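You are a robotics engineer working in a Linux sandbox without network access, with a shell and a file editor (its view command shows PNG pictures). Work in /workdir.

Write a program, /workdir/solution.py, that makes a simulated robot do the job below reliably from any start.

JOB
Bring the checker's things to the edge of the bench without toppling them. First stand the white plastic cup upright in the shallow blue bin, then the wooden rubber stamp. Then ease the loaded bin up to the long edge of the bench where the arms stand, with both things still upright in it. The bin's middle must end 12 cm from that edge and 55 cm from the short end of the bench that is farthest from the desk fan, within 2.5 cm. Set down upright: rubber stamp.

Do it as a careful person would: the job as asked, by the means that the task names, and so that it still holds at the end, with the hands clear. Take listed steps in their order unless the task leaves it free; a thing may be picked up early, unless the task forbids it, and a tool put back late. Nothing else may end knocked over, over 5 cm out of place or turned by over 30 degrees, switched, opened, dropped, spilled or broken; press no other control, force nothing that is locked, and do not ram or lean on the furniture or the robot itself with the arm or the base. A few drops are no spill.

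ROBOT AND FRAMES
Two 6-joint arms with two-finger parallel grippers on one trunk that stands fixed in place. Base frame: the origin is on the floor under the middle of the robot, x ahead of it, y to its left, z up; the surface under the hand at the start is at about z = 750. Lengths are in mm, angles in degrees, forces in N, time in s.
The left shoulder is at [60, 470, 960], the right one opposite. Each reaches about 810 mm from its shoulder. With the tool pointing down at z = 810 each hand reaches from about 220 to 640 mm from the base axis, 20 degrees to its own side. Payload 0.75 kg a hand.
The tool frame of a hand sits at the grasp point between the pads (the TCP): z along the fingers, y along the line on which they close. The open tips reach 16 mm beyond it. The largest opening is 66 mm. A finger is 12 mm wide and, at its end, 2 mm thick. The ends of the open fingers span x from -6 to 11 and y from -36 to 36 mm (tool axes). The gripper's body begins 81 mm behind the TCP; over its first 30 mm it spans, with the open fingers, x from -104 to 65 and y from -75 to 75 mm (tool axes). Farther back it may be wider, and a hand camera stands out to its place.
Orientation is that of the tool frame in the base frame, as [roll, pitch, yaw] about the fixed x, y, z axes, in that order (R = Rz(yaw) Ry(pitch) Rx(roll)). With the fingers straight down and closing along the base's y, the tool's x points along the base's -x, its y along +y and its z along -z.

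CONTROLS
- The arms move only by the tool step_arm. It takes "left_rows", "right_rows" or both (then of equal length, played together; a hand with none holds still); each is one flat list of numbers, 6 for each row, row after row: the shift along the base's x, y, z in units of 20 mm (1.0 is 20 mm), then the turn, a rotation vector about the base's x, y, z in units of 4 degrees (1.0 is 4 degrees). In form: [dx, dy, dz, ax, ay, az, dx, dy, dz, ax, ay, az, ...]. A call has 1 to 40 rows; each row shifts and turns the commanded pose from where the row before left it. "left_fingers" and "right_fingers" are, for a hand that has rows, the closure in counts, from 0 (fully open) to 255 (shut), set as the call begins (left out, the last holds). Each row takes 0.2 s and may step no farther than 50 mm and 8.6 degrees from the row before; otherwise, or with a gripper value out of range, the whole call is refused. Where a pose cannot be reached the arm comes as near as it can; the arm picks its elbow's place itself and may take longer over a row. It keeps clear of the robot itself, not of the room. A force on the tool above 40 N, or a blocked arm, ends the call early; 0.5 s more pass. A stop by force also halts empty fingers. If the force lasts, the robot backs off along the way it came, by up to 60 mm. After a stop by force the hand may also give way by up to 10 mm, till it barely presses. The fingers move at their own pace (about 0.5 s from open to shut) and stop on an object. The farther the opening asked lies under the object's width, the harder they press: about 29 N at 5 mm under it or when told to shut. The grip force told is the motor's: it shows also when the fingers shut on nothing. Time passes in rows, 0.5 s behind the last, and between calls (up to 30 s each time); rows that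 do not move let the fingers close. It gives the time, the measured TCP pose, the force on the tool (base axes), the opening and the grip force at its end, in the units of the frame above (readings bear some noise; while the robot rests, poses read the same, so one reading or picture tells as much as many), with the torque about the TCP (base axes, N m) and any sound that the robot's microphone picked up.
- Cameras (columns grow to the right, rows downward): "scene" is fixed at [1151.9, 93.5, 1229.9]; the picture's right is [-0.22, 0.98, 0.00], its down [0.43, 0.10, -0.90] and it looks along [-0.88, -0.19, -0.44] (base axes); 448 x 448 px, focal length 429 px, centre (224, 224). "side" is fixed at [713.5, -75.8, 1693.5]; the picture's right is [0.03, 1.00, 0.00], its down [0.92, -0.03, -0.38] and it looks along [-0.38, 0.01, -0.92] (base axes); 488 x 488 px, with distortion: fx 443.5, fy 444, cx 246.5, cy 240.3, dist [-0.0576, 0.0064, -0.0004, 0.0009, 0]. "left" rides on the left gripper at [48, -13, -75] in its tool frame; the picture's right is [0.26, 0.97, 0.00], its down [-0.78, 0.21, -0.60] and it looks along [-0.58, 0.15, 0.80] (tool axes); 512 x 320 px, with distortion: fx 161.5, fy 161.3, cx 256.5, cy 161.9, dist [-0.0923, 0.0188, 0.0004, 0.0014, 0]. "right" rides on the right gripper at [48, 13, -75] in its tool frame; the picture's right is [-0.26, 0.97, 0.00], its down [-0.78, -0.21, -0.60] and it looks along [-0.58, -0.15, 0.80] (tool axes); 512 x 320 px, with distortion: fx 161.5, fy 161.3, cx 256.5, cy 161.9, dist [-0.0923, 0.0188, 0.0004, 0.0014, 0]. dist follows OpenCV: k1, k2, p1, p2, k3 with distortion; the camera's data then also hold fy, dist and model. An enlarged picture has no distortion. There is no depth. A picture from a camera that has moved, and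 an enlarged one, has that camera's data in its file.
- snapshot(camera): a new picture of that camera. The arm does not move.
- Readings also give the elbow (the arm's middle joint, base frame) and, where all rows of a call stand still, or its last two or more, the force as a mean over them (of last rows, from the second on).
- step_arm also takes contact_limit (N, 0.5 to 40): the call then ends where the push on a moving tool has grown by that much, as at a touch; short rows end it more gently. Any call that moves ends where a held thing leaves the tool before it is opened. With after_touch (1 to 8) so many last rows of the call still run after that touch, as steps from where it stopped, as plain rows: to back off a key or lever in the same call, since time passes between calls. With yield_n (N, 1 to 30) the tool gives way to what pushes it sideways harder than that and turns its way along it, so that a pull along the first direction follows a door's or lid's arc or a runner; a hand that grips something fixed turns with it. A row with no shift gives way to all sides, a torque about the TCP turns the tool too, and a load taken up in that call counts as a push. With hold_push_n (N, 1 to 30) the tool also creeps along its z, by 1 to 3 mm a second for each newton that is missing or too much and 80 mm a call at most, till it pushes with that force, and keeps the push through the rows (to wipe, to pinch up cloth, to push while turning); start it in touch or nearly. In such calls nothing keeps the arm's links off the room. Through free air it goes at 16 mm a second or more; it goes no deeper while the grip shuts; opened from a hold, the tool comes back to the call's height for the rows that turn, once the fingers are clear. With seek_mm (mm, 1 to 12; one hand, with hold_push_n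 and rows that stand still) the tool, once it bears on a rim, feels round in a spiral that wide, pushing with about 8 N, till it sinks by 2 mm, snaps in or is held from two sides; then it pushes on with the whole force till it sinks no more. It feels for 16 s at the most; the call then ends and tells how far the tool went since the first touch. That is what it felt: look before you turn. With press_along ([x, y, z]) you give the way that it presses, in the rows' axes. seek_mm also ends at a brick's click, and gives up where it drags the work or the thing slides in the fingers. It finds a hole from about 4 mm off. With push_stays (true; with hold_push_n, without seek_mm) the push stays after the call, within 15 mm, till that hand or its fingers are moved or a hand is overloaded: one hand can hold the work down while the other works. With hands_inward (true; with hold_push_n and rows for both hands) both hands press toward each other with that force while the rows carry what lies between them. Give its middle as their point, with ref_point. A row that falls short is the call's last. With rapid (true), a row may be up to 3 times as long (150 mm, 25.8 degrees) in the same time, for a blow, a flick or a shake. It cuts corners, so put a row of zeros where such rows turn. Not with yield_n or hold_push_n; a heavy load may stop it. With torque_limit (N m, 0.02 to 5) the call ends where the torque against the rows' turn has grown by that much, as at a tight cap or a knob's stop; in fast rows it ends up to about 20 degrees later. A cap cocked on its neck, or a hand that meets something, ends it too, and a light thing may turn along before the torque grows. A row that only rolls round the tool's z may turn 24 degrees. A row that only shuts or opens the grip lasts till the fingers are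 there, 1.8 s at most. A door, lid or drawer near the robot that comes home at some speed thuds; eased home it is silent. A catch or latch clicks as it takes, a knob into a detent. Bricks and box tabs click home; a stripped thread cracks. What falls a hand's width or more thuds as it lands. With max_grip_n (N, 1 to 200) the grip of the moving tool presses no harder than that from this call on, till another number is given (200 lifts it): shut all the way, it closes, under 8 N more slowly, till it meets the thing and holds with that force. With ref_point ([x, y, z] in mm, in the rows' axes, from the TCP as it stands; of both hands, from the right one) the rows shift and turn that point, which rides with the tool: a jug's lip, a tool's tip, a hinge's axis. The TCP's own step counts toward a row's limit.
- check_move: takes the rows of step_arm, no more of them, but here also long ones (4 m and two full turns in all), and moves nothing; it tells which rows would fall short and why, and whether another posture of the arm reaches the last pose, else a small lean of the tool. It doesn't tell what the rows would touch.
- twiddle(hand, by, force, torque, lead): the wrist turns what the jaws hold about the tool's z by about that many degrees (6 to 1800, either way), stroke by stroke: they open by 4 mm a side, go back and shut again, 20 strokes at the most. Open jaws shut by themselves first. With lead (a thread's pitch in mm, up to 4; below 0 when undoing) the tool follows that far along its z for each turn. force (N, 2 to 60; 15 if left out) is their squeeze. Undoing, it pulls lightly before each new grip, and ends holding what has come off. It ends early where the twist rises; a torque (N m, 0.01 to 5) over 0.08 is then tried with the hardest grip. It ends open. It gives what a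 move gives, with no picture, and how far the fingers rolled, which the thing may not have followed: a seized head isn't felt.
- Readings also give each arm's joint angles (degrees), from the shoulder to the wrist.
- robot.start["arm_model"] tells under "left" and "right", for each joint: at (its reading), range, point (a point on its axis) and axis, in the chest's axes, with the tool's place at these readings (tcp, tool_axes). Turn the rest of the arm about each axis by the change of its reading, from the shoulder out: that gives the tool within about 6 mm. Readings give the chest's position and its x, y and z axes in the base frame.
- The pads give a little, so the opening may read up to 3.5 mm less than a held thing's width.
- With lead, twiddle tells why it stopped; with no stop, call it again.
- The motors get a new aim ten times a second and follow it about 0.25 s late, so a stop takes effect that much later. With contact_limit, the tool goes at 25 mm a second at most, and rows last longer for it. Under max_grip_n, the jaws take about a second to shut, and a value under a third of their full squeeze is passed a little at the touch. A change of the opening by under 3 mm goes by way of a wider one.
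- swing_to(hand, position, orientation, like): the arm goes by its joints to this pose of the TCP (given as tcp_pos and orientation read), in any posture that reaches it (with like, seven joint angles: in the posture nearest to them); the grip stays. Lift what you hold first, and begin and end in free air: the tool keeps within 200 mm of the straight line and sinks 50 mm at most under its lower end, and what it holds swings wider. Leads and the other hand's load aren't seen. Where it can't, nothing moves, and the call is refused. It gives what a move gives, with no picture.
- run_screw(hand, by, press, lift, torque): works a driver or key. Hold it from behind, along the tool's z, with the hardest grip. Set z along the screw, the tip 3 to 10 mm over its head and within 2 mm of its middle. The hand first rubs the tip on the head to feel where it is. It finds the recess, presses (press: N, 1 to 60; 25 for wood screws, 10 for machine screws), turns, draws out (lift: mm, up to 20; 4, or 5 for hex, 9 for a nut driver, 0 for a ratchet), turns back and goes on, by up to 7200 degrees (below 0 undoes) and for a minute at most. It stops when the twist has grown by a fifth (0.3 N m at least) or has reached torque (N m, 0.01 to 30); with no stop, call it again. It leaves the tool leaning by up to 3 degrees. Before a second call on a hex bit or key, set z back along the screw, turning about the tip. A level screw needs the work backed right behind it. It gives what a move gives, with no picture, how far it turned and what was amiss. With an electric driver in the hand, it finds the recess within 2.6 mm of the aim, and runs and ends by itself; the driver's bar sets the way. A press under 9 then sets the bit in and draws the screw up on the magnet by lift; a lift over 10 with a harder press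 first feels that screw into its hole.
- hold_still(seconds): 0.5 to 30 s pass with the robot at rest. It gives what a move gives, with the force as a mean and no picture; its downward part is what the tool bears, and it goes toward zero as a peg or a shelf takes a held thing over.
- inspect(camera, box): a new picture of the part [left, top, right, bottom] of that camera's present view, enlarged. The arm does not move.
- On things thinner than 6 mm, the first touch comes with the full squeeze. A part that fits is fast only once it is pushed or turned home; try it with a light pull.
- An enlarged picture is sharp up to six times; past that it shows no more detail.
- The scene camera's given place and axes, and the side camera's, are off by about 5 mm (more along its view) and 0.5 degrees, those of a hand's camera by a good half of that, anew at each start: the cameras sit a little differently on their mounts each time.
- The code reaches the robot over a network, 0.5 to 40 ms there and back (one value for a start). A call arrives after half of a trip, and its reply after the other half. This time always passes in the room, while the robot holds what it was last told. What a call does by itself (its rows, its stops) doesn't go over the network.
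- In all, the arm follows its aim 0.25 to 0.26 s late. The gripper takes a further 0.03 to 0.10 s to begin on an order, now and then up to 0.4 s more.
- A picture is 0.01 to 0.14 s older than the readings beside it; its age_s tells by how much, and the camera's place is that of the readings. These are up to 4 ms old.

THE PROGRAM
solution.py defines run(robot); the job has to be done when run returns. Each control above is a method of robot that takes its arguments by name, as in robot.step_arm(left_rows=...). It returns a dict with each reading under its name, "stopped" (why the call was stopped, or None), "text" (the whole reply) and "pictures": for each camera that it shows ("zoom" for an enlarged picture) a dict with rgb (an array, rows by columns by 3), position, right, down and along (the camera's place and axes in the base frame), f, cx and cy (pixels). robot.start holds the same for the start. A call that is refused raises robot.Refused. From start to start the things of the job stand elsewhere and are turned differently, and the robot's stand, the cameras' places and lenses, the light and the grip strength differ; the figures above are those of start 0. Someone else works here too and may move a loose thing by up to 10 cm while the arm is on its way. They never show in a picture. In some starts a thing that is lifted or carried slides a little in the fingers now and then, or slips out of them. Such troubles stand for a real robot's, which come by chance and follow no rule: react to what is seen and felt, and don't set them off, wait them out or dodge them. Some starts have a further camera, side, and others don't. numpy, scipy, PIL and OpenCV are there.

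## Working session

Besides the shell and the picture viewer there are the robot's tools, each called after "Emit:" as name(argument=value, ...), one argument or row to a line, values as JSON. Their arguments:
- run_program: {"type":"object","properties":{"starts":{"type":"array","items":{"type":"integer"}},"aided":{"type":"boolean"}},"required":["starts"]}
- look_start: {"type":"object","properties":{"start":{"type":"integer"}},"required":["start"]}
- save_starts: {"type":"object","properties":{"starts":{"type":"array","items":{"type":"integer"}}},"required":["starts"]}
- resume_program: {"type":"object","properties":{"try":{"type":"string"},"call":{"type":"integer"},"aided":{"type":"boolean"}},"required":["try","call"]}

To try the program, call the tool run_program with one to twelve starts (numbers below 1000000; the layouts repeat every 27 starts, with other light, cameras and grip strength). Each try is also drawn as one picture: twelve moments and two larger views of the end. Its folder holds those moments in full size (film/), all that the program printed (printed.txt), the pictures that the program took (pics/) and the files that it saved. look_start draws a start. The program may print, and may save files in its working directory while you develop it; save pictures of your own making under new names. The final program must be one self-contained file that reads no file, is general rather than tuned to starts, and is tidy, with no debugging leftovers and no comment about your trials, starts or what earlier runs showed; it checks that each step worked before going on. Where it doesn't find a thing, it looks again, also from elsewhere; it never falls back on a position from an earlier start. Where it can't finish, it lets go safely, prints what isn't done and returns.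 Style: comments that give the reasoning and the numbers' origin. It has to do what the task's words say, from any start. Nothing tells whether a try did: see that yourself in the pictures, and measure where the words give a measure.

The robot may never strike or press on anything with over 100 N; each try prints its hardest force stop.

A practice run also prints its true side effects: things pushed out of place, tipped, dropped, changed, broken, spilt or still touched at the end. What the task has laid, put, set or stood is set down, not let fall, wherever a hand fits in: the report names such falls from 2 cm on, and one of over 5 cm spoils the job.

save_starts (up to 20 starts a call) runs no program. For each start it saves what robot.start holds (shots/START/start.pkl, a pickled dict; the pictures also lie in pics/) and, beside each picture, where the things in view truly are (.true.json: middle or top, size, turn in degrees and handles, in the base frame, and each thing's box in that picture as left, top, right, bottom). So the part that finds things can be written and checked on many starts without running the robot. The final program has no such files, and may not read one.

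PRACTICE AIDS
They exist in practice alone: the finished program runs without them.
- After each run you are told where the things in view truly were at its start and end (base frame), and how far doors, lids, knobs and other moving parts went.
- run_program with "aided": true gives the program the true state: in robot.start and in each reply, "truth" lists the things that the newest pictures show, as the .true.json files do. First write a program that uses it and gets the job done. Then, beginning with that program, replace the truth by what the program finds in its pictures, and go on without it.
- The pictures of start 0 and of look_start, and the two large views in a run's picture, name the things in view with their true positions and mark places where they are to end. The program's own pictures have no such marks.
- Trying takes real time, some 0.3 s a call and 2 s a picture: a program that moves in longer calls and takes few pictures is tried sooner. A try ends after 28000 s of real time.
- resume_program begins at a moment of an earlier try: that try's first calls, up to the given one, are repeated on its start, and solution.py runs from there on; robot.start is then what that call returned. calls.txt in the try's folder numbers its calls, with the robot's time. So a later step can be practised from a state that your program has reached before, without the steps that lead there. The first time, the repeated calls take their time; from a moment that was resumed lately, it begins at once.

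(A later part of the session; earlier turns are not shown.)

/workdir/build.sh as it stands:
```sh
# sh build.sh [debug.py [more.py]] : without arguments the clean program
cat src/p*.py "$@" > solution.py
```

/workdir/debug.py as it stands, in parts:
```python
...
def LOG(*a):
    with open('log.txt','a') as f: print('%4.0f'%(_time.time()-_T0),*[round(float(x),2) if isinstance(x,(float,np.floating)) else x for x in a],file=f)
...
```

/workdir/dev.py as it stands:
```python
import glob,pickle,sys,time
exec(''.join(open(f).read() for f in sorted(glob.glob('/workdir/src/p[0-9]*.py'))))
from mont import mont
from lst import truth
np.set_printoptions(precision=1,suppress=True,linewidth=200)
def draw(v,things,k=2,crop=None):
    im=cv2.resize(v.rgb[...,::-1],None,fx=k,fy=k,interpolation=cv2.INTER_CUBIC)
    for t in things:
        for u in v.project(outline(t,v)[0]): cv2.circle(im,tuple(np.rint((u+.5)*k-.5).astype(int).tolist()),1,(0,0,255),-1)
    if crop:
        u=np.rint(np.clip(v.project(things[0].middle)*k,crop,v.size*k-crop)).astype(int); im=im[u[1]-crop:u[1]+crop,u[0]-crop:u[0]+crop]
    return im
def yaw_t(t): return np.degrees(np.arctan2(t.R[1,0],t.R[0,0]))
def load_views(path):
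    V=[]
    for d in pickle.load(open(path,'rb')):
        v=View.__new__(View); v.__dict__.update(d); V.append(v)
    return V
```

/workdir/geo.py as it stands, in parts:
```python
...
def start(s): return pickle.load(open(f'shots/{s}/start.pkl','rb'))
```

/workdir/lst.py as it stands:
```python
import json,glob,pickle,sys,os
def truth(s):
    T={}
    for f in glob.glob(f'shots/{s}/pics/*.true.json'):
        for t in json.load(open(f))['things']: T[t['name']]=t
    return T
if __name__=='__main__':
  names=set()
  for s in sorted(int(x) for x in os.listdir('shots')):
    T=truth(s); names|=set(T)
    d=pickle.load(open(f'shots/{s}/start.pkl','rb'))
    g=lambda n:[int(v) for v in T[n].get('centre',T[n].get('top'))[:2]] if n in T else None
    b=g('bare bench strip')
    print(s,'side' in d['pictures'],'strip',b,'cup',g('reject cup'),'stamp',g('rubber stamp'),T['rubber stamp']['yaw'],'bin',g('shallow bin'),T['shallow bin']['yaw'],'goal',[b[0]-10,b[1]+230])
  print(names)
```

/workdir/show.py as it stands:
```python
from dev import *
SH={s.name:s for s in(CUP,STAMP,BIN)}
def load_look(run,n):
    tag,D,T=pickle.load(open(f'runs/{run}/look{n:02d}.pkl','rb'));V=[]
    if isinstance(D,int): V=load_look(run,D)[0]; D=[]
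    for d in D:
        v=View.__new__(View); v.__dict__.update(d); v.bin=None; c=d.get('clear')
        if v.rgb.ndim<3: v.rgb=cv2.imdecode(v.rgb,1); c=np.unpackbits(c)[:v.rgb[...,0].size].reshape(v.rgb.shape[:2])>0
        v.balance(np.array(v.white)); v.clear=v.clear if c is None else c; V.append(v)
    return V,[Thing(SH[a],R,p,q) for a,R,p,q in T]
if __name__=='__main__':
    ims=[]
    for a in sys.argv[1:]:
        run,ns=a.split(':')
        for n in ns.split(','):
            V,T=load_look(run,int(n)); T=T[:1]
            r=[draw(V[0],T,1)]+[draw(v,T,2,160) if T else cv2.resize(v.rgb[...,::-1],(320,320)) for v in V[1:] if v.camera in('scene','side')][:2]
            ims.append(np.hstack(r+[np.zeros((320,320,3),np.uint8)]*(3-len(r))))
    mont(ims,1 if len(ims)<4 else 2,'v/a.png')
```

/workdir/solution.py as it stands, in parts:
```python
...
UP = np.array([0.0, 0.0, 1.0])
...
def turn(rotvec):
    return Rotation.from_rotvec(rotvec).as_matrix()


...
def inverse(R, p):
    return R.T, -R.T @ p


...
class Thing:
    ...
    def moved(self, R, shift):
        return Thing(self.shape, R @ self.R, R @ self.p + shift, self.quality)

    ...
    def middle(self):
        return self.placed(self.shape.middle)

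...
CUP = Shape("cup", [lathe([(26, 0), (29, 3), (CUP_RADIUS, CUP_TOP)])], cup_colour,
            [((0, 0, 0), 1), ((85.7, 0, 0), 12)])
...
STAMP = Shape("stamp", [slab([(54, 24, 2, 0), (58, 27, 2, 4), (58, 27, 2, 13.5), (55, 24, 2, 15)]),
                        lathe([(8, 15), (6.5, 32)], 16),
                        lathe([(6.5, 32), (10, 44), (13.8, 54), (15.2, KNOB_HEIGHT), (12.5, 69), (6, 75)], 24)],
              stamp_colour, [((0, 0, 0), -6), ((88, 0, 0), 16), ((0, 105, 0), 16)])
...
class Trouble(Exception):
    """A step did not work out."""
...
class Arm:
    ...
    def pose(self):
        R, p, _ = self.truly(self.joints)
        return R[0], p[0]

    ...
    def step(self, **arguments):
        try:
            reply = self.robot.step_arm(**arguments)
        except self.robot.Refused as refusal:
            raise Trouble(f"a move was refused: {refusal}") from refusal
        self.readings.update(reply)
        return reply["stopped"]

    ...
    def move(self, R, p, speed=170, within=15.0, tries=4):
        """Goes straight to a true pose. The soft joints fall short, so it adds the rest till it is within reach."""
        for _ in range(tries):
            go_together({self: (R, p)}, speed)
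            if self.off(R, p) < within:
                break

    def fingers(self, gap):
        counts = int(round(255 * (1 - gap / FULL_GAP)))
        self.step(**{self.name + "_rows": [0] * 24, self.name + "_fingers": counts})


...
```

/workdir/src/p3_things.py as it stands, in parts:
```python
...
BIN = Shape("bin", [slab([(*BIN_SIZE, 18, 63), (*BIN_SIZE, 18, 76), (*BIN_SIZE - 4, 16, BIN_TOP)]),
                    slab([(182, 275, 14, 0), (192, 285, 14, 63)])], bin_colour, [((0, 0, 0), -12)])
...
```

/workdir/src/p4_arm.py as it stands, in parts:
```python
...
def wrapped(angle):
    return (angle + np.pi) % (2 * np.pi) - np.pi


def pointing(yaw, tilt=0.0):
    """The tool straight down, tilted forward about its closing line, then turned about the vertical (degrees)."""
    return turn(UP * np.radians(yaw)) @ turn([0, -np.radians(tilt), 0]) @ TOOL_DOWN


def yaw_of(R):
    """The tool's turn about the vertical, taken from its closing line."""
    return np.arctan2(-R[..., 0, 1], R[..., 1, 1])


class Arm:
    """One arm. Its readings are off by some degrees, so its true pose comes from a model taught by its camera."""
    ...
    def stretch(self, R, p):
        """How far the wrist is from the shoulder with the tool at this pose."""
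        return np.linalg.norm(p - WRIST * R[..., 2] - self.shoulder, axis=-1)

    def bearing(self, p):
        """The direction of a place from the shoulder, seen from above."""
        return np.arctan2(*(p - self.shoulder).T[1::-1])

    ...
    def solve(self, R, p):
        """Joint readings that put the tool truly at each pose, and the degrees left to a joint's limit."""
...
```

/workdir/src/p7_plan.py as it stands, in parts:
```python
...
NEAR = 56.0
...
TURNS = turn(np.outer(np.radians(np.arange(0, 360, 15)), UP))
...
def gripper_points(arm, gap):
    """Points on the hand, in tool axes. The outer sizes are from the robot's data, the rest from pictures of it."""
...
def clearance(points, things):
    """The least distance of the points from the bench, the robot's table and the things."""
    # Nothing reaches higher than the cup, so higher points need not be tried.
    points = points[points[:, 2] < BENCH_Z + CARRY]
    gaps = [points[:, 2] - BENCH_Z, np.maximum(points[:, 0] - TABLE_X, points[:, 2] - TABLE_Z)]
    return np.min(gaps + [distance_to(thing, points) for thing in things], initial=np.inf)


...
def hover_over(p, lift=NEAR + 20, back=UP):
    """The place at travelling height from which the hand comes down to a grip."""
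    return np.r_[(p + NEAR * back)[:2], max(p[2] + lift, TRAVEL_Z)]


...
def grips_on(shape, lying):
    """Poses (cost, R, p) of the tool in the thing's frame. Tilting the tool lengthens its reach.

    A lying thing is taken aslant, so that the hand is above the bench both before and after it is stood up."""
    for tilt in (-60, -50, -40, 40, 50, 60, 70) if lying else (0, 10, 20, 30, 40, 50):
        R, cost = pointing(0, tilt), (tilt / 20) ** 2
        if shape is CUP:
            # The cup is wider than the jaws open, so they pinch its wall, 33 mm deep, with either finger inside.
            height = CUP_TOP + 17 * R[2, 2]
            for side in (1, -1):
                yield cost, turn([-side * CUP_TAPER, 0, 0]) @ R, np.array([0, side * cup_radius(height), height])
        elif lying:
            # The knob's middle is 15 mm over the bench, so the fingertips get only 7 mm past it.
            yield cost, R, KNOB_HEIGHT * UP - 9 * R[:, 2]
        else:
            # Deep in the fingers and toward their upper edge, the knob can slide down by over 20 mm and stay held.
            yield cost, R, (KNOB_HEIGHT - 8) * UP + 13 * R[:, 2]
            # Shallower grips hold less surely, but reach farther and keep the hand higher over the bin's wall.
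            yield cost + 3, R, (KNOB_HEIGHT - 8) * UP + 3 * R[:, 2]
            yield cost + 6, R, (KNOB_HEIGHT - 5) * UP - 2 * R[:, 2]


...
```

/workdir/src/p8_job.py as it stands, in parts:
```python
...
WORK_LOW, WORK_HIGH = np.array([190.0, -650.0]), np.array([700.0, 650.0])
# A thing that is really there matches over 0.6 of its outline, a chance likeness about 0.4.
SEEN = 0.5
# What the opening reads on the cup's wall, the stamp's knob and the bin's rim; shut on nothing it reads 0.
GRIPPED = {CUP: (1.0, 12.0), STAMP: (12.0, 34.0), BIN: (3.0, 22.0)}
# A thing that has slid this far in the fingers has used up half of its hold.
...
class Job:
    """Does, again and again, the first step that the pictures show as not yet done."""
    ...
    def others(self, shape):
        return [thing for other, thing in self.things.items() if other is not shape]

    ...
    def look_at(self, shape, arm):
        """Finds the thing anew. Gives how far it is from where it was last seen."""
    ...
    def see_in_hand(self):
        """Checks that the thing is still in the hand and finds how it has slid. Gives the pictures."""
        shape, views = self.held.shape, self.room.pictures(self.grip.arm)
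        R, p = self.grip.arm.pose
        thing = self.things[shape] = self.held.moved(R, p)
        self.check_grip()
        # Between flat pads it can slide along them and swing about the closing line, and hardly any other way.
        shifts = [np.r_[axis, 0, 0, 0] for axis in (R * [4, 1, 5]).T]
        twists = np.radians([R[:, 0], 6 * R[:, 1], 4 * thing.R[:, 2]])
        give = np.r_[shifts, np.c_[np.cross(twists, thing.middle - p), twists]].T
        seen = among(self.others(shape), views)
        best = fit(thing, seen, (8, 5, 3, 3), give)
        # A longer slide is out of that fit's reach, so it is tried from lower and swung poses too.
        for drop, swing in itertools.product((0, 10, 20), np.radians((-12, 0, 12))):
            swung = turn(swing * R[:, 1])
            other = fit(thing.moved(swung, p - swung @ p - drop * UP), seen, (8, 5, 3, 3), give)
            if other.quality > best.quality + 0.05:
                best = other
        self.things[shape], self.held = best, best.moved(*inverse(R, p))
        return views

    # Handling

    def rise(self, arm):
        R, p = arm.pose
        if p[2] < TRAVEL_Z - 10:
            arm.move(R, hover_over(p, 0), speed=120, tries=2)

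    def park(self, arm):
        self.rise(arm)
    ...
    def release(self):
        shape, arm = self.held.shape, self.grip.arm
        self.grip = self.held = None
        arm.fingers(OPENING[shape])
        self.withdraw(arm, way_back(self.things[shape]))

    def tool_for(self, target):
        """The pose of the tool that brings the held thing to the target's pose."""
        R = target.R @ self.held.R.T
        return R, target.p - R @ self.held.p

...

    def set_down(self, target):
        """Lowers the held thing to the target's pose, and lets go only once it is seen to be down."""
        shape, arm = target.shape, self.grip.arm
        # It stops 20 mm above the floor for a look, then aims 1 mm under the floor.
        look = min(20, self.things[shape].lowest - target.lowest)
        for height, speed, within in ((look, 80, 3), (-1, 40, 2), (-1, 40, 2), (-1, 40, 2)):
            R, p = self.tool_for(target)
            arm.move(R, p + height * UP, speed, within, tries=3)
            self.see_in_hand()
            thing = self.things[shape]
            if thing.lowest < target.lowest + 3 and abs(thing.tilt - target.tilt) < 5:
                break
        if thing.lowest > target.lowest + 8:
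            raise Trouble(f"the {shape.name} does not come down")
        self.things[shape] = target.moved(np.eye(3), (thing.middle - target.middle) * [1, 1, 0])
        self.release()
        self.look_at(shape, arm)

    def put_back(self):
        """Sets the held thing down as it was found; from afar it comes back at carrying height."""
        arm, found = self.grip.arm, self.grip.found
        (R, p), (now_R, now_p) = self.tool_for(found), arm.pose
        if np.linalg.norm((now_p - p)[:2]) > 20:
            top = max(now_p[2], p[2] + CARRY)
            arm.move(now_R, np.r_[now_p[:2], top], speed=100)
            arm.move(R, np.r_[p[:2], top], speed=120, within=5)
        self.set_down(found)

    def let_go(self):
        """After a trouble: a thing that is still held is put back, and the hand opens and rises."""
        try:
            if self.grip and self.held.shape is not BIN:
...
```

```bash
cd /workdir && cp -r src old/src_ctx5 && python3 - <<'E'
p='src/p8_job.py'; s=open(p).read()
old=s[s.index("        self.things[shape], self.held = best, best.moved(*inverse(R, p))\n"):s.index("    # Handling")]
new='''        # Where it is too hidden to tell, the last pose stands.
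        if best.quality > SEEN_IN_HAND:
            # Nothing slides upward, but the fit may creep that way, as the hand's camera looks along the thing.
            best = best.moved(np.eye(3), min(thing.middle[2] - best.middle[2], 0) * UP)
            self.things[shape], self.held = best, best.moved(*inverse(R, p))
        return views

'''
s=s.replace(old,new)
s=s.replace('''# A thing that is really there matches over 0.6 of its outline, a chance likeness about 0.4.
SEEN = 0.5
''','''# A thing that is really there matches over 0.6 of its outline, a chance likeness about 0.4.
# In the hand less will do: the fingers cover part of it, and the opening tells that it is there.
SEEN, SEEN_IN_HAND = 0.5, 0.35
''')
old=s[s.index("    def set_down(self, target):"):s.index("    def put_back(self):")]
new='''    def set_down(self, target):
        """Lowers the held thing to the target's pose, and lets go only once it is seen or felt to be down."""
        shape, arm = target.shape, self.grip.arm
        # It stops 20 mm above the floor for a look.
        R, p = self.tool_for(target)
        arm.move(R, p + min(20, self.things[shape].lowest - target.lowest) * UP, speed=80, within=3, tries=3)
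        self.see_in_hand()
        # Each step aims 1 mm under the floor. What the hand falls short of that adds up: friction takes
        # the first 6 mm, and the rest is a push of about 1 N a mm. So 12 mm mean that the floor bears it.
        short = 0.0
        for _ in range(4):
            R, p = self.tool_for(target)
            arm.move(R, p - UP, speed=40, tries=1)
            short += arm.pose[1][2] - (p[2] - 1)
            self.see_in_hand()
            thing = self.things[shape]
            above = thing.lowest - target.lowest
            if short > 12 or (above < 3 and abs(thing.tilt - target.tilt) < 5):
                break
        if short > 8:
            # The push is taken back, or the hand would sink as it opens.
            R, p = arm.pose
            arm.move(R, p + (short - 6) * UP, speed=40, tries=1)
        # The pictures may miss a slide by some 15 mm; stopped higher up, it rests on something else.
        if above > 15:
            raise Trouble(f"the {shape.name} does not come down")
        self.things[shape] = target.moved(np.eye(3), (thing.middle - target.middle) * [1, 1, 0])
        self.release()
        self.look_at(shape, arm)

'''
s=s.replace(old,new)
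open(p,'w').write(s)
E
cat > x_drop.py <<'E'

# ---- practice only: lets one thing fall once, to try the recovery ----
_carry=Job.carry; _done=[]
def _c(job,spots,height):
    arm=job.grip.arm; shape=job.held.shape
    which=STAMP if int(abs(job.room.robot.start['left_tcp_pos'][0])*10)%2 else CUP
    which={'s':STAMP,'c':CUP}.get(DROP,which)
    if shape is which and not _done:
        _done.append(1)
        R,p=arm.pose
        arm.move(turn(np.radians(35)*R[:,1])@R,p-60*UP,speed=80,tries=1)
        arm.step(**{arm.name+'_rows':[0]*12,arm.name+'_fingers':60})
        arm.move(R,p+30*UP,speed=150,tries=1)
        arm.fingers(0); LOG('DROPPED on purpose',shape.name)
    _carry(job,spots,height)
Job.carry=_c
DROP='s'
E
sh build.sh debug.py x_drop.py && python3 -c "import ast;ast.parse(open('solution.py').read())"; python3 lst.py | head -30
```

```text
0 True strip [370, -100] cup [475, -343] stamp [398, 232] 142.0 bin [555, -13] 180.0 goal [360, 130]
1 True strip [370, -150] cup [426, -432] stamp [359, 212] 106.0 bin [567, -171] 180.0 goal [360, 80]
2 True strip [370, -100] cup [477, -367] stamp [337, 293] 65.0 bin [545, -66] -180.0 goal [360, 130]
3 True strip [370, -150] cup [299, -192] stamp [340, 204] 15.0 bin [578, -143] -180.0 goal [360, 80]
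4 True strip [420, -100] cup [328, -334] stamp [493, 209] -69.0 bin [617, -82] -180.0 goal [410, 130]
5 True strip [370, -250] cup [330, -339] stamp [357, 139] 91.0 bin [653, -225] 180.0 goal [360, -20]
6 True strip [370, -50] cup [295, -202] stamp [306, 191] -140.0 bin [534, 8] 180.0 goal [360, 180]
7 True strip [320, -150] cup [348, -407] stamp [346, 29] -156.0 bin [583, -116] 180.0 goal [310, 80]
8 True strip [370, -100] cup [294, -189] stamp [359, 264] 83.0 bin [611, -108] 180.0 goal [360, 130]
9 True strip [370, -100] cup [395, -250] stamp [340, 151] -151.0 bin [599, -51] 180.0 goal [360, 130]
10 True strip [370, -50] cup [296, -191] stamp [366, 191] 119.0 bin [509, -31] -180.0 goal [360, 180]
11 True strip [370, -150] cup [415, -338] stamp [384, 29] -65.0 bin [547, -68] -180.0 goal [360, 80]
12 True strip [370, -150] cup [304, -231] stamp [457, 76] 169.0 bin [633, -166] 180.0 goal [360, 80]
13 True strip [320, -50] cup [405, -208] stamp [416, 374] 44.0 bin [554, 32] 180.0 goal [310, 180]
14 True strip [320, 0] cup [321, -305] stamp [367, 360] -47.0 bin [556, 31] 180.0 goal [310, 230]
15 True strip [320, -100] cup [330, -405] stamp [315, 99] -61.0 bin [553, -59] 180.0 goal [310, 130]
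16 True strip [370, -100] cup [418, -372] stamp [325, 134] -135.0 bin [509, -134] 180.0 goal [360, 130]
17 True strip [370, -50] cup [344, -289] stamp [423, 199] -140.0 bin [548, -28] 180.0 goal [360, 180]
18 True strip [370, -50] cup [401, -282] stamp [385, 185] -77.0 bin [535, -21] 180.0 goal [360, 180]
19 True strip [370, -150] cup [304, -274] stamp [433, 211] 43.0 bin [550, -155] -180.0 goal [360, 80]
20 True strip [370, -150] cup [298, -392] stamp [439, 181] 116.0 bin [625, -111] -180.0 goal [360, 80]
21 True strip [320, -100] cup [417, -233] stamp [223, 208] 151.0 bin [558, 27] -180.0 goal [310, 130]
22 True strip [320, -100] cup [410, -389] stamp [365, 352] -91.0 bin [586, -159] 180.0 goal [310, 130]
23 True strip [370, -100] cup [394, -361] stamp [331, 272] 2.0 bin [576, -167] 180.0 goal [360, 130]
24 True strip [370, -50] cup [314, -113] stamp [339, 169] 75.0 bin [572, -1] -180.0 goal [360, 180]
25 True strip [320, -150] cup [298, -228] stamp [347, 258] -142.0 bin [532, -27] 180.0 goal [310, 80]
26 True strip [370, -100] cup [335, -234] stamp [357, 78] -110.0 bin [552, -180] 180.0 goal [360, 130]
27 True strip [370, -100] cup [475, -343] stamp [398, 232] 142.0 bin [555, -13] 180.0 goal [360, 130]
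28 True strip [370, -150] cup [426, -432] stamp [359, 212] 106.0 bin [567, -171] 180.0 goal [360, 80]
29 True strip [370, -100] cup [477, -367] stamp [337, 293] 65.0 bin [545, -66] 180.0 goal [360, 130]
```

Emit:
run_program(
  starts=[54,55,57,70],
)

```text
start 54: the program ran to its end; ended at 288 s after 233 calls; force stops 0; side effects: none; picture: runs/016_start54/film.png
truly, at the start (base frame, mm): reject cup middle [475.0, -343.0, 800.0], turned 58.0 degrees; shallow blue bin top [555.0, -13.0, 754.0], turned 180.0 degrees; rubber stamp middle [398.0, 232.0, 788.0], turned 142.0 degrees; shallow bin middle [555.0, -13.0, 789.0], turned 180.0 degrees; bare bench strip top [370.0, -100.0, 750.0], turned 90.0 degrees; dial middle [555.0, 250.0, 798.0], turned to 0.0 degrees (shut 0.0, open 355.0); clockwork timer middle [555.0, 250.0, 767.0], turned -110.0 degrees; nozzle cap middle [635.0, -365.0, 838.0], turned 65.0 degrees
truly, at the end (base frame, mm): reject cup middle [336.0, 38.0, 804.0], turned 109.0 degrees; shallow blue bin top [357.0, 127.0, 754.0], turned 179.0 degrees; rubber stamp middle [317.0, 195.0, 792.0], turned 164.0 degrees; shallow bin middle [357.0, 127.0, 789.0], turned 179.0 degrees; bare bench strip top [370.0, -100.0, 750.0], turned 90.0 degrees; bench scale tare button middle [579.0, -645.0, 769.0], slid to -0.0 (shut 0.0, open 2.0); ink pad middle [595.0, 535.0, 758.0], turned 90.0 degrees; nozzle cap middle [635.0, -365.0, 838.0], turned 65.0 degrees; batch card middle [570.0, 390.0, 751.0], turned 94.0 degrees
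truly, parts that move: dial turns from 0 (shut) to 355 (open) degrees: 0 at the start, 0 to 0 on the way, 0 at the end; bench scale tare button slides from 0 (shut) to 2 (open) mm: -0 at the start, -0 to -0 on the way, -0 at the end
Looking again: the stamp is not in the grip
Done: cup and stamp stand in the bin at its place.
goal [360.9 123.1] bin [359.2 124.7]

start 55: the program ran to its end; ended at 345 s after 292 calls; force stops 0; side effects: none; picture: runs/016_start55/film.png
truly, at the start (base frame, mm): reject cup middle [426.0, -432.0, 800.0], turned -8.0 degrees; shallow blue bin top [567.0, -171.0, 754.0], turned 180.0 degrees; rubber stamp middle [359.0, 212.0, 788.0], turned 106.0 degrees; shallow bin middle [567.0, -171.0, 789.0], turned 180.0 degrees; bare bench strip top [370.0, -150.0, 750.0], turned 90.0 degrees; nozzle cap middle [635.0, -415.0, 838.0], turned 65.0 degrees; fresh glue bottle middle [635.0, -415.0, 798.0], turned 65.0 degrees; dial middle [555.0, 200.0, 798.0], turned to 0.0 degrees (shut 0.0, open 355.0); clockwork timer middle [555.0, 200.0, 767.0], turned -110.0 degrees; nozzle cap middle [700.0, -470.0, 838.0], turned 115.0 degrees; fresh glue bottle middle [700.0, -470.0, 798.0], turned 115.0 degrees; batch card middle [570.0, 340.0, 751.0], turned 94.0 degrees; tyre bag middle [793.0, -362.0, 775.0]
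truly, at the end (base frame, mm): reject cup middle [381.0, -8.0, 804.0], turned 25.0 degrees; shallow blue bin top [357.0, 80.0, 754.0], turned -180.0 degrees; rubber stamp middle [314.0, 102.0, 792.0], turned 61.0 degrees; shallow bin middle [357.0, 80.0, 789.0], turned -180.0 degrees; bare bench strip top [370.0, -150.0, 750.0], turned 90.0 degrees; nozzle cap middle [635.0, -415.0, 838.0], turned 65.0 degrees; ink pad middle [595.0, 485.0, 758.0], turned 90.0 degrees; fresh glue bottle middle [635.0, -415.0, 798.0], turned 65.0 degrees
truly, parts that move: dial turns from 0 (shut) to 355 (open) degrees: 0 at the start, 0 to 0 on the way, 0 at the end; bench scale tare button slides from 0 (shut) to 2 (open) mm: -0 at the start, -0 to -0 on the way, -0 at the end
Looking again: the stamp is not in the grip
Done: cup and stamp stand in the bin at its place.
goal [351.9  76.7] bin [350.7  80.6]

start 57: the program ran to its end; ended at 342 s after 287 calls; force stops 0; side effects: none; picture: runs/016_start57/film.png
truly, at the start (base frame, mm): reject cup middle [299.0, -192.0, 800.0], turned -3.0 degrees; shallow blue bin top [578.0, -143.0, 754.0], turned 180.0 degrees; rubber stamp middle [340.0, 204.0, 788.0], turned 15.0 degrees; shallow bin middle [578.0, -143.0, 789.0], turned 180.0 degrees; bare bench strip top [370.0, -150.0, 750.0], turned 90.0 degrees; dial middle [555.0, 200.0, 798.0], turned to 0.0 degrees (shut 0.0, open 355.0); clockwork timer middle [555.0, 200.0, 767.0], turned -110.0 degrees; nozzle cap middle [635.0, -415.0, 838.0], turned 65.0 degrees; batch card middle [570.0, 340.0, 751.0], turned 94.0 degrees; fresh glue bottle middle [635.0, -415.0, 798.0], turned 65.0 degrees
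truly, at the end (base frame, mm): reject cup middle [315.0, -16.0, 804.0], turned -40.0 degrees; shallow blue bin top [355.0, 73.0, 754.0], turned 179.0 degrees; rubber stamp middle [311.0, 118.0, 792.0], turned -1.0 degrees; shallow bin middle [355.0, 73.0, 789.0], turned 179.0 degrees; bare bench strip top [370.0, -150.0, 750.0], turned 90.0 degrees; dial middle [555.0, 200.0, 798.0], turned to 0.0 degrees (shut 0.0, open 355.0); clockwork timer middle [555.0, 200.0, 767.0], turned -110.0 degrees; batch card middle [570.0, 340.0, 751.0], turned 94.0 degrees; ink pad middle [595.0, 485.0, 758.0], turned 90.0 degrees; nozzle cap middle [635.0, -415.0, 838.0], turned 65.0 degrees
truly, parts that move: dial turns from 0 (shut) to 355 (open) degrees: 0 at the start, 0 to 0 on the way, 0 at the end; bench scale tare button slides from 0 (shut) to 2 (open) mm: -0 at the start, -0 to -0 on the way, -0 at the end
Looking again: the stamp is not in the grip
Done: cup and stamp stand in the bin at its place.
goal [358.1  73.8] bin [355.1  71.2]

start 70: the program ran to its end; ended at 173 s after 151 calls; force stops 1, the hardest at 40 N; side effects: stamp tipped; stamp was dropped, not set down; rubber stamp was let fall 11 cm into its place; picture: runs/016_start70/film.png
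truly, at the start (base frame, mm): reject cup middle [418.0, -372.0, 800.0], turned -173.0 degrees; shallow blue bin top [509.0, -134.0, 754.0], turned 180.0 degrees; rubber stamp middle [325.0, 134.0, 788.0], turned -135.0 degrees; shallow bin middle [509.0, -134.0, 789.0], turned 180.0 degrees; bare bench strip top [370.0, -100.0, 750.0], turned 90.0 degrees; nozzle cap middle [635.0, -365.0, 838.0], turned 65.0 degrees; fresh glue bottle middle [635.0, -365.0, 798.0], turned 65.0 degrees; nozzle cap middle [700.0, -420.0, 838.0], turned 115.0 degrees; dial middle [555.0, 250.0, 798.0], turned to 0.0 degrees (shut 0.0, open 355.0); fresh glue bottle middle [700.0, -420.0, 798.0], turned 115.0 degrees; clockwork timer middle [555.0, 250.0, 767.0], turned -110.0 degrees; tyre bag middle [793.0, -312.0, 775.0]; bench scale middle [665.0, -590.0, 759.0], turned -90.0 degrees
truly, at the end (base frame, mm): reject cup middle [470.0, -223.0, 804.0], turned -177.0 degrees; shallow blue bin top [509.0, -134.0, 754.0], turned -180.0 degrees; rubber stamp middle [329.0, 19.0, 765.0], turned -129.0 degrees; shallow bin middle [509.0, -134.0, 789.0], turned -180.0 degrees; bare bench strip top [370.0, -100.0, 750.0], turned 90.0 degrees; bench scale tare button middle [579.0, -645.0, 769.0], slid to -0.0 (shut 0.0, open 2.0); nozzle cap middle [635.0, -365.0, 838.0], turned 65.0 degrees; ink pad middle [595.0, 535.0, 758.0], turned 90.0 degrees
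truly, parts that move: dial turns from 0 (shut) to 355 (open) degrees: 0 at the start, 0 to 0 on the way, 0 at the end; bench scale tare button slides from 0 (shut) to 2 (open) mm: -0 at the start, -0 to -0 on the way, -0 at the end
Looking again: a move was stopped: stopped in row 8 (right hand): the force on the tool passed its limit at 40 N (the readings are from after the stop); the commanded pose is now the measured one
Looking again: no hand can bring the stamp to the bin
Looking again: no hand can bring the stamp to the bin
Looking again: no hand can bring the stamp to the bin
Looking again: no hand can bring the stamp to the bin
Looking again: no hand can bring the stamp to the bin
Looking again: no hand can bring the stamp to the bin
Looking again: no hand can bring the stamp to the bin
Not done: the stamp does not stand in the bin; the bin is not at its place; the end state could not be checked
goal [360.6 130.6] bin [ 510.6 -131.4]
```

```bash
cd /workdir && for s in 54 55 57 70; do echo == $s; grep -E "DROPPED|TROUBLE|STOPPED|way|stamp \[|lift|take" runs/016_start$s/log.txt | cut -c1-130 | awk '/DROPPED/{f=1} f' | head -24; done; tail -42 runs/016_start70/log.txt | head -1; grep -B14 -m1 STOPPED runs/016_start70/log.txt | cut -c1-150
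```

```text
== 54
 210 DROPPED on purpose stamp
 217 TROUBLE the stamp is not in the grip
 231 look 21 MISS stamp stamp [535.6  51.  874.1] tilt 0.8 yaw -45.1 q 0.62;
 238 look 24 MISS stamp stamp [535.6  51.  874.1] tilt 0.8 yaw -45.1 q 0.62;
 251 look 27 ok stamp [384.8 243.8 750. ] tilt 0.0 yaw 141.0 q 0.75;
 252 way cost 2.7 left [388.2 241.  791.8] yaw -39 tilt 20 
 267 look 28 ok stamp [386.2 243.5 750. ] tilt 0.0 yaw 140.0 q 0.75;
 273 look 29 ok stamp [386.5 243.6 750. ] tilt 0.0 yaw 142.0 q 0.76;
 280 look 30 ok stamp [386.8 243.6 750. ] tilt 0.0 yaw 142.5 q 0.76;
 283 take True 24.4 33.3
 291 look 31 hand stamp [387.5 243.4 775.7] tilt 0.5 yaw 143.1 q 0.68;
 296 look 32 hand stamp [390.1 239.3 870.3] tilt 0.8 yaw 142.6 q 0.67;
 296 lift True
 304 look 33 hand stamp [519.3  51.3 879.9] tilt 2.4 yaw 164.0 q 0.64;
 313 look 35 hand stamp [515.4  52.1 774.2] tilt 1.1 yaw 165.8 q 0.71;
 319 look 36 hand stamp [513.8  52.2 754. ] tilt 1.9 yaw 165.2 q 0.69;
 328 look 37 ok stamp [515.3  53.  754. ] tilt 0.0 yaw -12.1 q 0.78;
 350 take True 12.8 33.1
 376 look 43 ok stamp [318.6  52.3 754. ] tilt 0.0 yaw -18.5 q 0.77;
 399 take True 12.4 33.0
 420 look 49 ok stamp [317.1 192.7 754. ] tilt 0.0 yaw -16.5 q 0.74;
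 426 END bin [359.2 124.7 750. ] tilt 0.0 yaw -1.0 q 0.67; cup [338.2  35.7 754. ] tilt 0.0 yaw -4.4 q 0.91; stamp [317.1 192.7 75
== 55
 205 DROPPED on purpose stamp
 210 TROUBLE the stamp is not in the grip
 223 look 21 MISS stamp stamp [334.1  -0.1 873.1] tilt 0.9 yaw 90.4 q 0.83;
 231 look 24 MISS stamp stamp [334.1  -0.1 873.1] tilt 0.9 yaw 90.4 q 0.83;
 243 look 27 ok stamp [338.  233.4 750. ] tilt 0.0 yaw 107.4 q 0.83;
 244 way cost 7.7 left [339.7 231.9 791.2] yaw -43 tilt 10 RELAY
 259 look 28 ok stamp [338.7 232.4 750. ] tilt 0.0 yaw 107.6 q 0.82;
 266 look 29 ok stamp [338.7 232.4 750. ] tilt 0.0 yaw 107.0 q 0.84;
 272 look 30 ok stamp [339.3 232.3 750. ] tilt 0.0 yaw 107.1 q 0.85;
 274 take True 27.1 33.0
 283 look 31 hand stamp [338.8 231.9 772.8] tilt 0.4 yaw 108.3 q 0.79;
 289 look 32 hand stamp [343.4 226.6 867.3] tilt 0.7 yaw 108.1 q 0.70;
 289 lift True
 296 look 33 hand stamp [331.1  -3.  869.6] tilt 3.3 yaw 89.5 q 0.87;
 305 look 35 hand stamp [329.7   2.6 767.8] tilt 0.8 yaw 88.4 q 0.83;
 311 look 36 hand stamp [334.   -0.7 751.2] tilt 0.0 yaw 89.6 q 0.83;
 320 look 37 ok stamp [334.3   0.2 750. ] tilt 0.0 yaw 90.2 q 0.81;
 320 way cost 0.4 right [335.4   2.1 791.2] yaw 60 tilt 10 
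 332 look 38 ok stamp [334.2   1.2 750. ] tilt 0.0 yaw 91.2 q 0.82;
 337 look 39 ok stamp [334.3   0.8 750. ] tilt 0.0 yaw 91.1 q 0.83;
 346 look 40 ok stamp [334.6   1.2 750. ] tilt 0.0 yaw 90.4 q 0.85;
 351 take True 23.4 32.8
 355 look 41 hand stamp [330.7  -3.2 762.1] tilt 1.5 yaw 90.6 q 0.77;
 360 look 42 hand stamp [337.5   6.3 869.6] tilt 0.0 yaw 90.7 q 0.76;
== 57
 207 DROPPED on purpose stamp
 214 TROUBLE the stamp is not in the grip
 229 look 21 ok stamp [329.  189.6 763.3] tilt 88.0 yaw -6.7 q 0.83;
 229 righting way cost 6.5 left [321.2 122.5 772.6] yaw -97 tilt 38
 240 look 22 ok stamp [328.7 189.4 763.3] tilt 88.0 yaw -6.5 q 0.78;
 245 look 23 ok stamp [329.  189.1 763.3] tilt 88.0 yaw -6.7 q 0.81;
 250 look 24 ok stamp [328.7 189.6 763.3] tilt 88.0 yaw -6.4 q 0.88;
 252 take True 28.9 23.0
 260 look 25 hand stamp [329.3 190.3 789. ] tilt 89.1 yaw -6.6 q 0.87;
 265 look 26 hand stamp [329.2 190.4 798.6] tilt 89.4 yaw -6.6 q 0.88;
 265 lift True
 280 look 27 hand stamp [315.5 157.  787.5] tilt 14.8 yaw 38.0 q 0.74;
 287 look 29 hand stamp [323.2 153.3 768.6] tilt 0.8 yaw 44.9 q 0.73;
 293 look 30 hand stamp [323.  154.2 749.9] tilt 1.5 yaw 44.6 q 0.73;
 302 look 31 ok stamp [322.5 154.5 750. ] tilt 0.0 yaw 47.1 q 0.72;
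 302 way cost 4.6 right [326.5 161.9 794. ] yaw 62 tilt 40 
 317 look 32 ok stamp [322.5 156.4 750. ] tilt 0.0 yaw 45.6 q 0.75;
 323 look 33 ok stamp [323.3 156.8 750. ] tilt 0.0 yaw 44.1 q 0.76;
 328 look 34 ok stamp [322.7 156.1 750. ] tilt 0.0 yaw 45.2 q 0.78;
 330 take True 23.7 23.6
 337 look 35 hand stamp [325.5 164.  765. ] tilt 12.6 yaw 44.5 q 0.74;
 343 look 36 hand stamp [330.3 173.  867.8] tilt 13.8 yaw 43.9 q 0.69;
 343 lift True
 353 look 37 hand stamp [541.6 -98.4 875.5] tilt 0.0 yaw -0.2 q 0.60;
== 70
 223 look 23 ok cup [ 470.  -222.6  754. ] tilt 0.0 yaw -0.3 q 0.96;
 179  reg right [ 0.1  0.6 -0.5] [-0.2 -0.1 -0.2]
 181 look 16 ok stamp [327.4 137.1 750. ] tilt 0.0 yaw 45.3 q 0.80;
 185  move right [330.6 142.7 792.7] [-0.3 -1.3 -5.3] [-0.4  0.3  0. ]
 187 take True 23.3 24.8
 189  move right [330.3 141.5 812.4] [-0.2  1.1 -5.8] [-0.4  0.1 -0. ]
 190  reg right [-0.4 -0.   0.1] [-0.  -0.1 -0.1]
 191 look 17 hand stamp [326.5 136.  769.3] tilt 2.5 yaw 45.6 q 0.75;
 191   held [24.4 -0.1 29.1] [-30.    0.  -48.8] gap 23.3 slid 0.61 low 768.12
 194  move right [330.3 141.5 907.4] [2.3 6.3 0. ] [ 0.1 -0.3  0.1]
 195  reg right [-0.3  1.1  0.4] [-0.2 -0.1 -0.1]
 196 look 18 hand stamp [329.5 142.5 870. ] tilt 2.4 yaw 45.3 q 0.76;
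 196   held [24.1  0.1 29.3] [-30.3  -0.  -48.6] gap 23.3 slid 0.5 low 868.91
 196 lift True
 199  move right [332.6 148.1 847.4] [-32.4 -68.5  25. ] [ 7.  -3.  -0.2]
 201 STOPPED stopped in row 8 (right hand): the force on the tool passed its limit at 40 N (the readings are from after the stop); the commanded pose 
```

View /workdir/runs/016_start70/film.png

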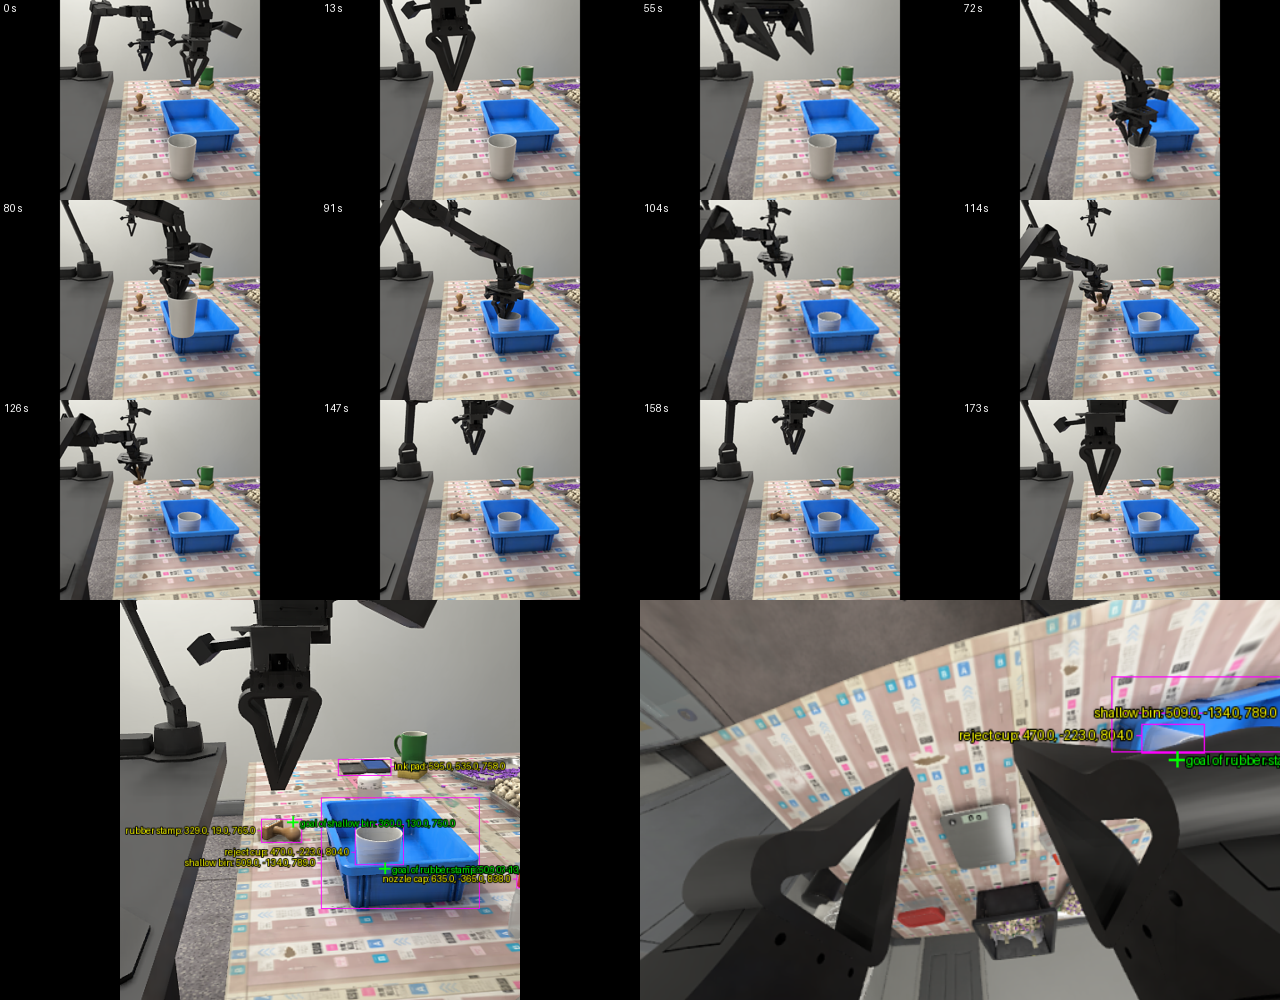

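```bash
cd /workdir && grep -E "look (2[0-9]|19)" runs/016_start70/log.txt | cut -c1-140; cat t24.py | head -40; cat > t31.py <<'E'
from show import *
import types
st=pickle.load(open('shots/16/start.pkl','rb')) if glob.glob('shots/16/start.pkl') else None
rb=types.SimpleNamespace(start=st); rd=dict(st)
arms=[Arm(rb,n,rd) for n in('left','right')]
V,T=load_look('016_start70',24); T={t.shape:t for t in T}; s=T[STAMP]; others=[T[BIN],T[CUP]]
print(s.p,s.R[:,2],s.tilt,s.middle)
axes = s.R @ turn(UP * np.arctan2(s.R[2, 1], s.R[2, 0])) @ TURNS
for arm in arms:
  for cost,R,p in grips_on(STAMP,True):
    for k,about in enumerate(axes):
        RR,pp=about@R,s.p+about@p
        if RR[2,2]>-0.5 or abs(RR[2,1])>0.3: continue
        hand=gripper_points(arm,52); path=np.r_[np.outer(np.linspace(0, NEAR, 5), UP), [NEAR * UP + 20 * UP]]
        pts=(hand@RR.T+pp+path[:,None]).reshape(-1,3)
        print(arm.name,'grip tilt %.0f'%np.degrees(np.arctan2(R[0,2],-R[2,2])),k,'lean %.0f lev %.2f'%(np.degrees(np.arccos(-RR[2,2])),RR[2,1]),'stretch %.0f %.0f'%(arm.stretch(RR,pp),arm.stretch(RR,hover_over(pp))),'roll %.0f'%np.degrees(wrapped(yaw_of(RR)-arm.bearing(pp))),'clear %.0f (free %.0f)'%(clearance(pts,others),clearance(pts,[])),'spare %.0f'%arm.solve([RR,RR],[pp,hover_over(pp)])[1].min())
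E
python3 t31.py
```

```text
 214 look 19 ok bin [ 510.6 -131.4  750. ] tilt 0.0 yaw -0.1 q 0.72;
 214 look 20 ok cup [ 470.1 -222.6  754. ] tilt 0.0 yaw -4.7 q 0.96;
 215 look 21 ok stamp [300.4  45.2 763.3] tilt 88.0 yaw 51.0 q 0.72;
 223 look 22 ok bin [ 510.6 -133.1  750. ] tilt 0.0 yaw -0.1 q 0.72;
 223 look 23 ok cup [ 470.  -222.6  754. ] tilt 0.0 yaw -0.3 q 0.96;
 224 look 24 ok stamp [300.5  45.4 763.3] tilt 88.0 yaw 50.6 q 0.71;
 229 look 25 ok bin [ 510.6 -132.2  750. ] tilt 0.0 yaw -0.1 q 0.72;
 230 look 26 ok cup [ 470.3 -222.6  754. ] tilt 0.0 yaw 1.0 q 0.96;
 230 look 27 ok stamp [300.5  45.3 763.3] tilt 88.0 yaw 50.8 q 0.71;
 238 look 28 ok bin [ 510.5 -133.1  750. ] tilt 0.0 yaw -0.1 q 0.72;
 239 look 29 ok cup [ 470.1 -222.5  754. ] tilt 0.0 yaw 0.6 q 0.96;
from dev import *
import os
rng=np.random.default_rng(int(sys.argv[1])); MOVE=float(sys.argv[2])
def d(w): return '%s %.1f t%d y%d'%(w.arm.name[0],w.cost,round(np.degrees(np.arccos(min(1,-w.R[2,2])))),np.degrees(yaw_of(w.R)))
for s in eval(os.environ.get("L","range(27)")):
    T=truth(s); b=T['bare bench strip']; sx,sy=b.get('centre',b.get('top'))[:2]; goal=np.array([sx-10,sy+230.])
    class Rb: start=pickle.load(open(f'shots/{s}/start.pkl','rb'))
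    arms=list(Room(Rb).arms.values())
    mk=lambda sh,n: sh.resting((0,0,0),np.radians(T[n]['yaw']),np.array(T[n]['centre'][:2]),750)
    th={BIN:mk(BIN,'shallow bin'),CUP:mk(CUP,'reject cup'),STAMP:mk(STAMP,'rubber stamp')}
    out=[];t=time.time()
    if MOVE:
        sh=[CUP,STAMP,BIN][s%3] if len(sys.argv)<4 else globals()[sys.argv[3]]
        while 1:
            a=rng.uniform(0,7); m=th[sh].moved(np.eye(3),MOVE*np.array([np.cos(a),np.sin(a),0]))
            U=dict(th);U[sh]=m
            if m.p[0]>sx-90 and not any(over_bin(U[BIN],U[k].p,45) for k in(CUP,STAMP)): break
        th[sh]=m; out.append('%s %s'%(sh.name,m.p[:2].round()))
    try:
        for sh in(CUP,STAMP):
            for k in range(4):
                ot=[x for k_,x in th.items() if k_ is not sh]
                ib=spots_in_bin(arms,sh,th); on=grips_toward(arms,sh,ib,ot)
                if not on:
                    w,sf=plan_slide(arms,th[BIN],th[BIN].p[:2]-[60,0],list(th.values())); out.append('pull:'+d(w)+' %d'%np.linalg.norm(sf)); b0=th[BIN]
                    th={k_:x.moved(np.eye(3),sf) if over_bin(b0,x.middle) else x for k_,x in th.items()}; continue
                w,rel=plan_transfer(arms,th[sh],on,ot,goal[0])
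                held=th[sh].moved(w.R.T,-w.R.T@w.p); R=held.R.T; R=turn(-yaw_of(R)*UP)@R; p=-R@held.p
                put=plan_setting(w.arm,sh,R,p,rel or ib,ot,SLACK)
                th[sh]=held.moved(put.R,put.p); out.append(sh.name[0]+':'+d(w)+(' d%d'%held.placed(62*UP)[2] if sh is STAMP else '')+' >y%d %s'%(np.degrees(yaw_of(put.R)),(th[sh].p-th[BIN].p)[:2].round())+(' RELAY %s'%th[sh].p[:2].round() if rel else ''))
                if not rel: break
        for k in range(5):
            if np.linalg.norm(th[BIN].p[:2]-goal)<7: break
            w,sf=plan_slide(arms,th[BIN],goal,list(th.values())); out.append('b:'+d(w)+' %d'%np.linalg.norm(sf))
            th={k_:x.moved(np.eye(3),sf) for k_,x in th.items()}
    except Trouble as e: out.append('!!! '+str(e))
    print(s,*out,round(time.time()-t),sep=' | ')
[300.5  45.4 763.3] [ 0.8 -0.6  0. ] 88.0 [329.5  21.6 764.6]
left grip tilt -60 0 lean 28 lev 0.00 stretch 640 650 roll -161 clear -5 (free 6) spare -inf
left grip tilt -60 1 lean 31 lev -0.26 stretch 655 664 roll -161 clear -6 (free -1) spare -inf
left grip tilt -60 23 lean 31 lev 0.26 stretch 629 639 roll -162 clear -7 (free -1) spare -inf
left grip tilt -50 0 lean 38 lev 0.00 stretch 670 676 roll -161 clear -7 (free 6) spare -inf
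left grip tilt -50 1 lean 40 lev -0.26 stretch 682 688 roll -161 clear -5 (free -1) spare -inf
left grip tilt -50 23 lean 40 lev 0.26 stretch 661 666 roll -162 clear -6 (free -1) spare -inf
left grip tilt -40 0 lean 48 lev 0.00 stretch 697 699 roll -161 clear -7 (free 6) spare -inf
left grip tilt -40 1 lean 50 lev -0.26 stretch 707 708 roll -161 clear -7 (free -1) spare -inf
left grip tilt -40 23 lean 50 lev 0.26 stretch 690 691 roll -162 clear -7 (free -1) spare -inf
left grip tilt 40 11 lean 50 lev -0.26 stretch 690 691 roll 18 clear -11 (free -7) spare -inf
left grip tilt 40 12 lean 48 lev -0.00 stretch 697 699 roll 19 clear -7 (free -2) spare -inf
left grip tilt 40 13 lean 50 lev 0.26 stretch 707 708 roll 19 clear -11 (free -7) spare -inf
left grip tilt 50 11 lean 40 lev -0.26 stretch 661 666 roll 18 clear -7 (free -1) spare -inf
left grip tilt 50 12 lean 38 lev -0.00 stretch 670 676 roll 19 clear -7 (free 6) spare -inf
left grip tilt 50 13 lean 40 lev 0.26 stretch 682 688 roll 19 clear -7 (free -1) spare -inf
left grip tilt 60 11 lean 31 lev -0.26 stretch 629 639 roll 18 clear -7 (free -1) spare -inf
left grip tilt 60 12 lean 28 lev -0.00 stretch 640 650 roll 19 clear -6 (free 6) spare -inf
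left grip tilt 60 13 lean 31 lev 0.26 stretch 655 664 roll 19 clear -5 (free -1) spare -inf
left grip tilt 70 11 lean 23 lev -0.26 stretch 595 608 roll 18 clear -4 (free -0) spare 2
left grip tilt 70 12 lean 18 lev -0.00 stretch 608 622 roll 19 clear -2 (free 7) spare -inf
left grip tilt 70 13 lean 23 lev 0.26 stretch 625 637 roll 19 clear -6 (free -0) spare -inf
right grip tilt -60 0 lean 28 lev 0.00 stretch 551 563 roll 82 clear -7 (free 6) spare 14
right grip tilt -60 1 lean 31 lev -0.26 stretch 505 516 roll 83 clear -5 (free -1) spare 23
right grip tilt -60 23 lean 31 lev 0.26 stretch 598 608 roll 82 clear -7 (free -1) spare -1
right grip tilt -50 0 lean 38 lev 0.00 stretch 554 562 roll 82 clear -7 (free 6) spare 12
right grip tilt -50 1 lean 40 lev -0.26 stretch 513 520 roll 83 clear -7 (free -1) spare 19
right grip tilt -50 23 lean 40 lev 0.26 stretch 596 602 roll 82 clear -7 (free -1) spare -2
right grip tilt -40 0 lean 48 lev 0.00 stretch 559 561 roll 83 clear -7 (free 6) spare 8
right grip tilt -40 1 lean 50 lev -0.26 stretch 525 526 roll 83 clear -7 (free -1) spare 14
right grip tilt -40 23 lean 50 lev 0.26 stretch 594 595 roll 82 clear -7 (free -1) spare -3
right grip tilt 40 11 lean 50 lev -0.26 stretch 594 595 roll -98 clear -11 (free -7) spare -3
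right grip tilt 40 12 lean 48 lev -0.00 stretch 559 561 roll -97 clear -7 (free -2) spare 8
right grip tilt 40 13 lean 50 lev 0.26 stretch 525 526 roll -97 clear -11 (free -7) spare 14
right grip tilt 50 11 lean 40 lev -0.26 stretch 596 602 roll -98 clear -7 (free -1) spare -2
right grip tilt 50 12 lean 38 lev -0.00 stretch 554 562 roll -98 clear -7 (free 6) spare 12
right grip tilt 50 13 lean 40 lev 0.26 stretch 513 520 roll -97 clear -7 (free -1) spare 19
right grip tilt 60 11 lean 31 lev -0.26 stretch 598 608 roll -98 clear -7 (free -1) spare -1
right grip tilt 60 12 lean 28 lev -0.00 stretch 551 563 roll -98 clear -6 (free 6) spare 14
right grip tilt 60 13 lean 31 lev 0.26 stretch 505 516 roll -97 clear -5 (free -1) spare 23
right grip tilt 70 11 lean 23 lev -0.26 stretch 602 615 roll -98 clear -4 (free -0) spare -inf
right grip tilt 70 12 lean 18 lev -0.00 stretch 551 566 roll -98 clear -2 (free 7) spare 16
right grip tilt 70 13 lean 23 lev 0.26 stretch 500 515 roll -97 clear -6 (free -0) spare 25
```

```bash
cd /workdir && python3 - <<'E'
p='src/p7_plan.py'; s=open(p).read()
old='''    for tilt in (-60, -50, -40, 40, 50, 60, 70) if lying else (0, 10, 20, 30, 40, 50):
        R, cost = pointing(0, tilt), (tilt / 20) ** 2
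        if shape is CUP:
'''
new='''    for tilt in (-60, -50, -40, 40, 50, 60, 70) if lying else (0, 10, 20, 30, 40, 50):
        R, cost = pointing(0, tilt), (tilt / 20) ** 2
        if shape is CUP and abs(tilt) > 50:
            # The inner finger would foul the cup's mouth.
            continue
        if shape is CUP:
'''
assert old in s
open(p,'w').write(s.replace(old,new))
E
cat > x_drop.py <<'E'

# ---- practice only: lets one thing fall once, to try the recovery ----
_carry=Job.carry; _done=[]
def _c(job,spots,height):
    arm=job.grip.arm; shape=job.held.shape
    if shape is DROP and not _done:
        _done.append(1)
        R,p=arm.pose; q=p-75*UP
        Rs=[turn(np.radians(45)*np.array([np.cos(a),np.sin(a),0]))@R for a in np.radians(np.arange(0,360,45))]
        ok=[r for r in Rs if arm.solve(r,q)[1][0]>10 and arm.stretch(r,q)<580 and r[2,2]<-0.6 and clearance(gripper_points(arm,50)@r.T+q,job.others(shape))>10]
        r=ok[int(p[0]*7)%len(ok)]
        arm.move(r,q,speed=80,tries=1)
        arm.step(**{arm.name+'_rows':[0]*12,arm.name+'_fingers':60})
        arm.move(r,q-60*r[:,2]+30*UP,speed=150,tries=1)
        arm.move(R,p+30*UP,speed=150,tries=1)
        arm.fingers(0); LOG('DROPPED on purpose',shape.name)
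    _carry(job,spots,height)
Job.carry=_c
DROP=CUP
E
sh build.sh debug.py x_drop.py
```

```text
(no output)
```

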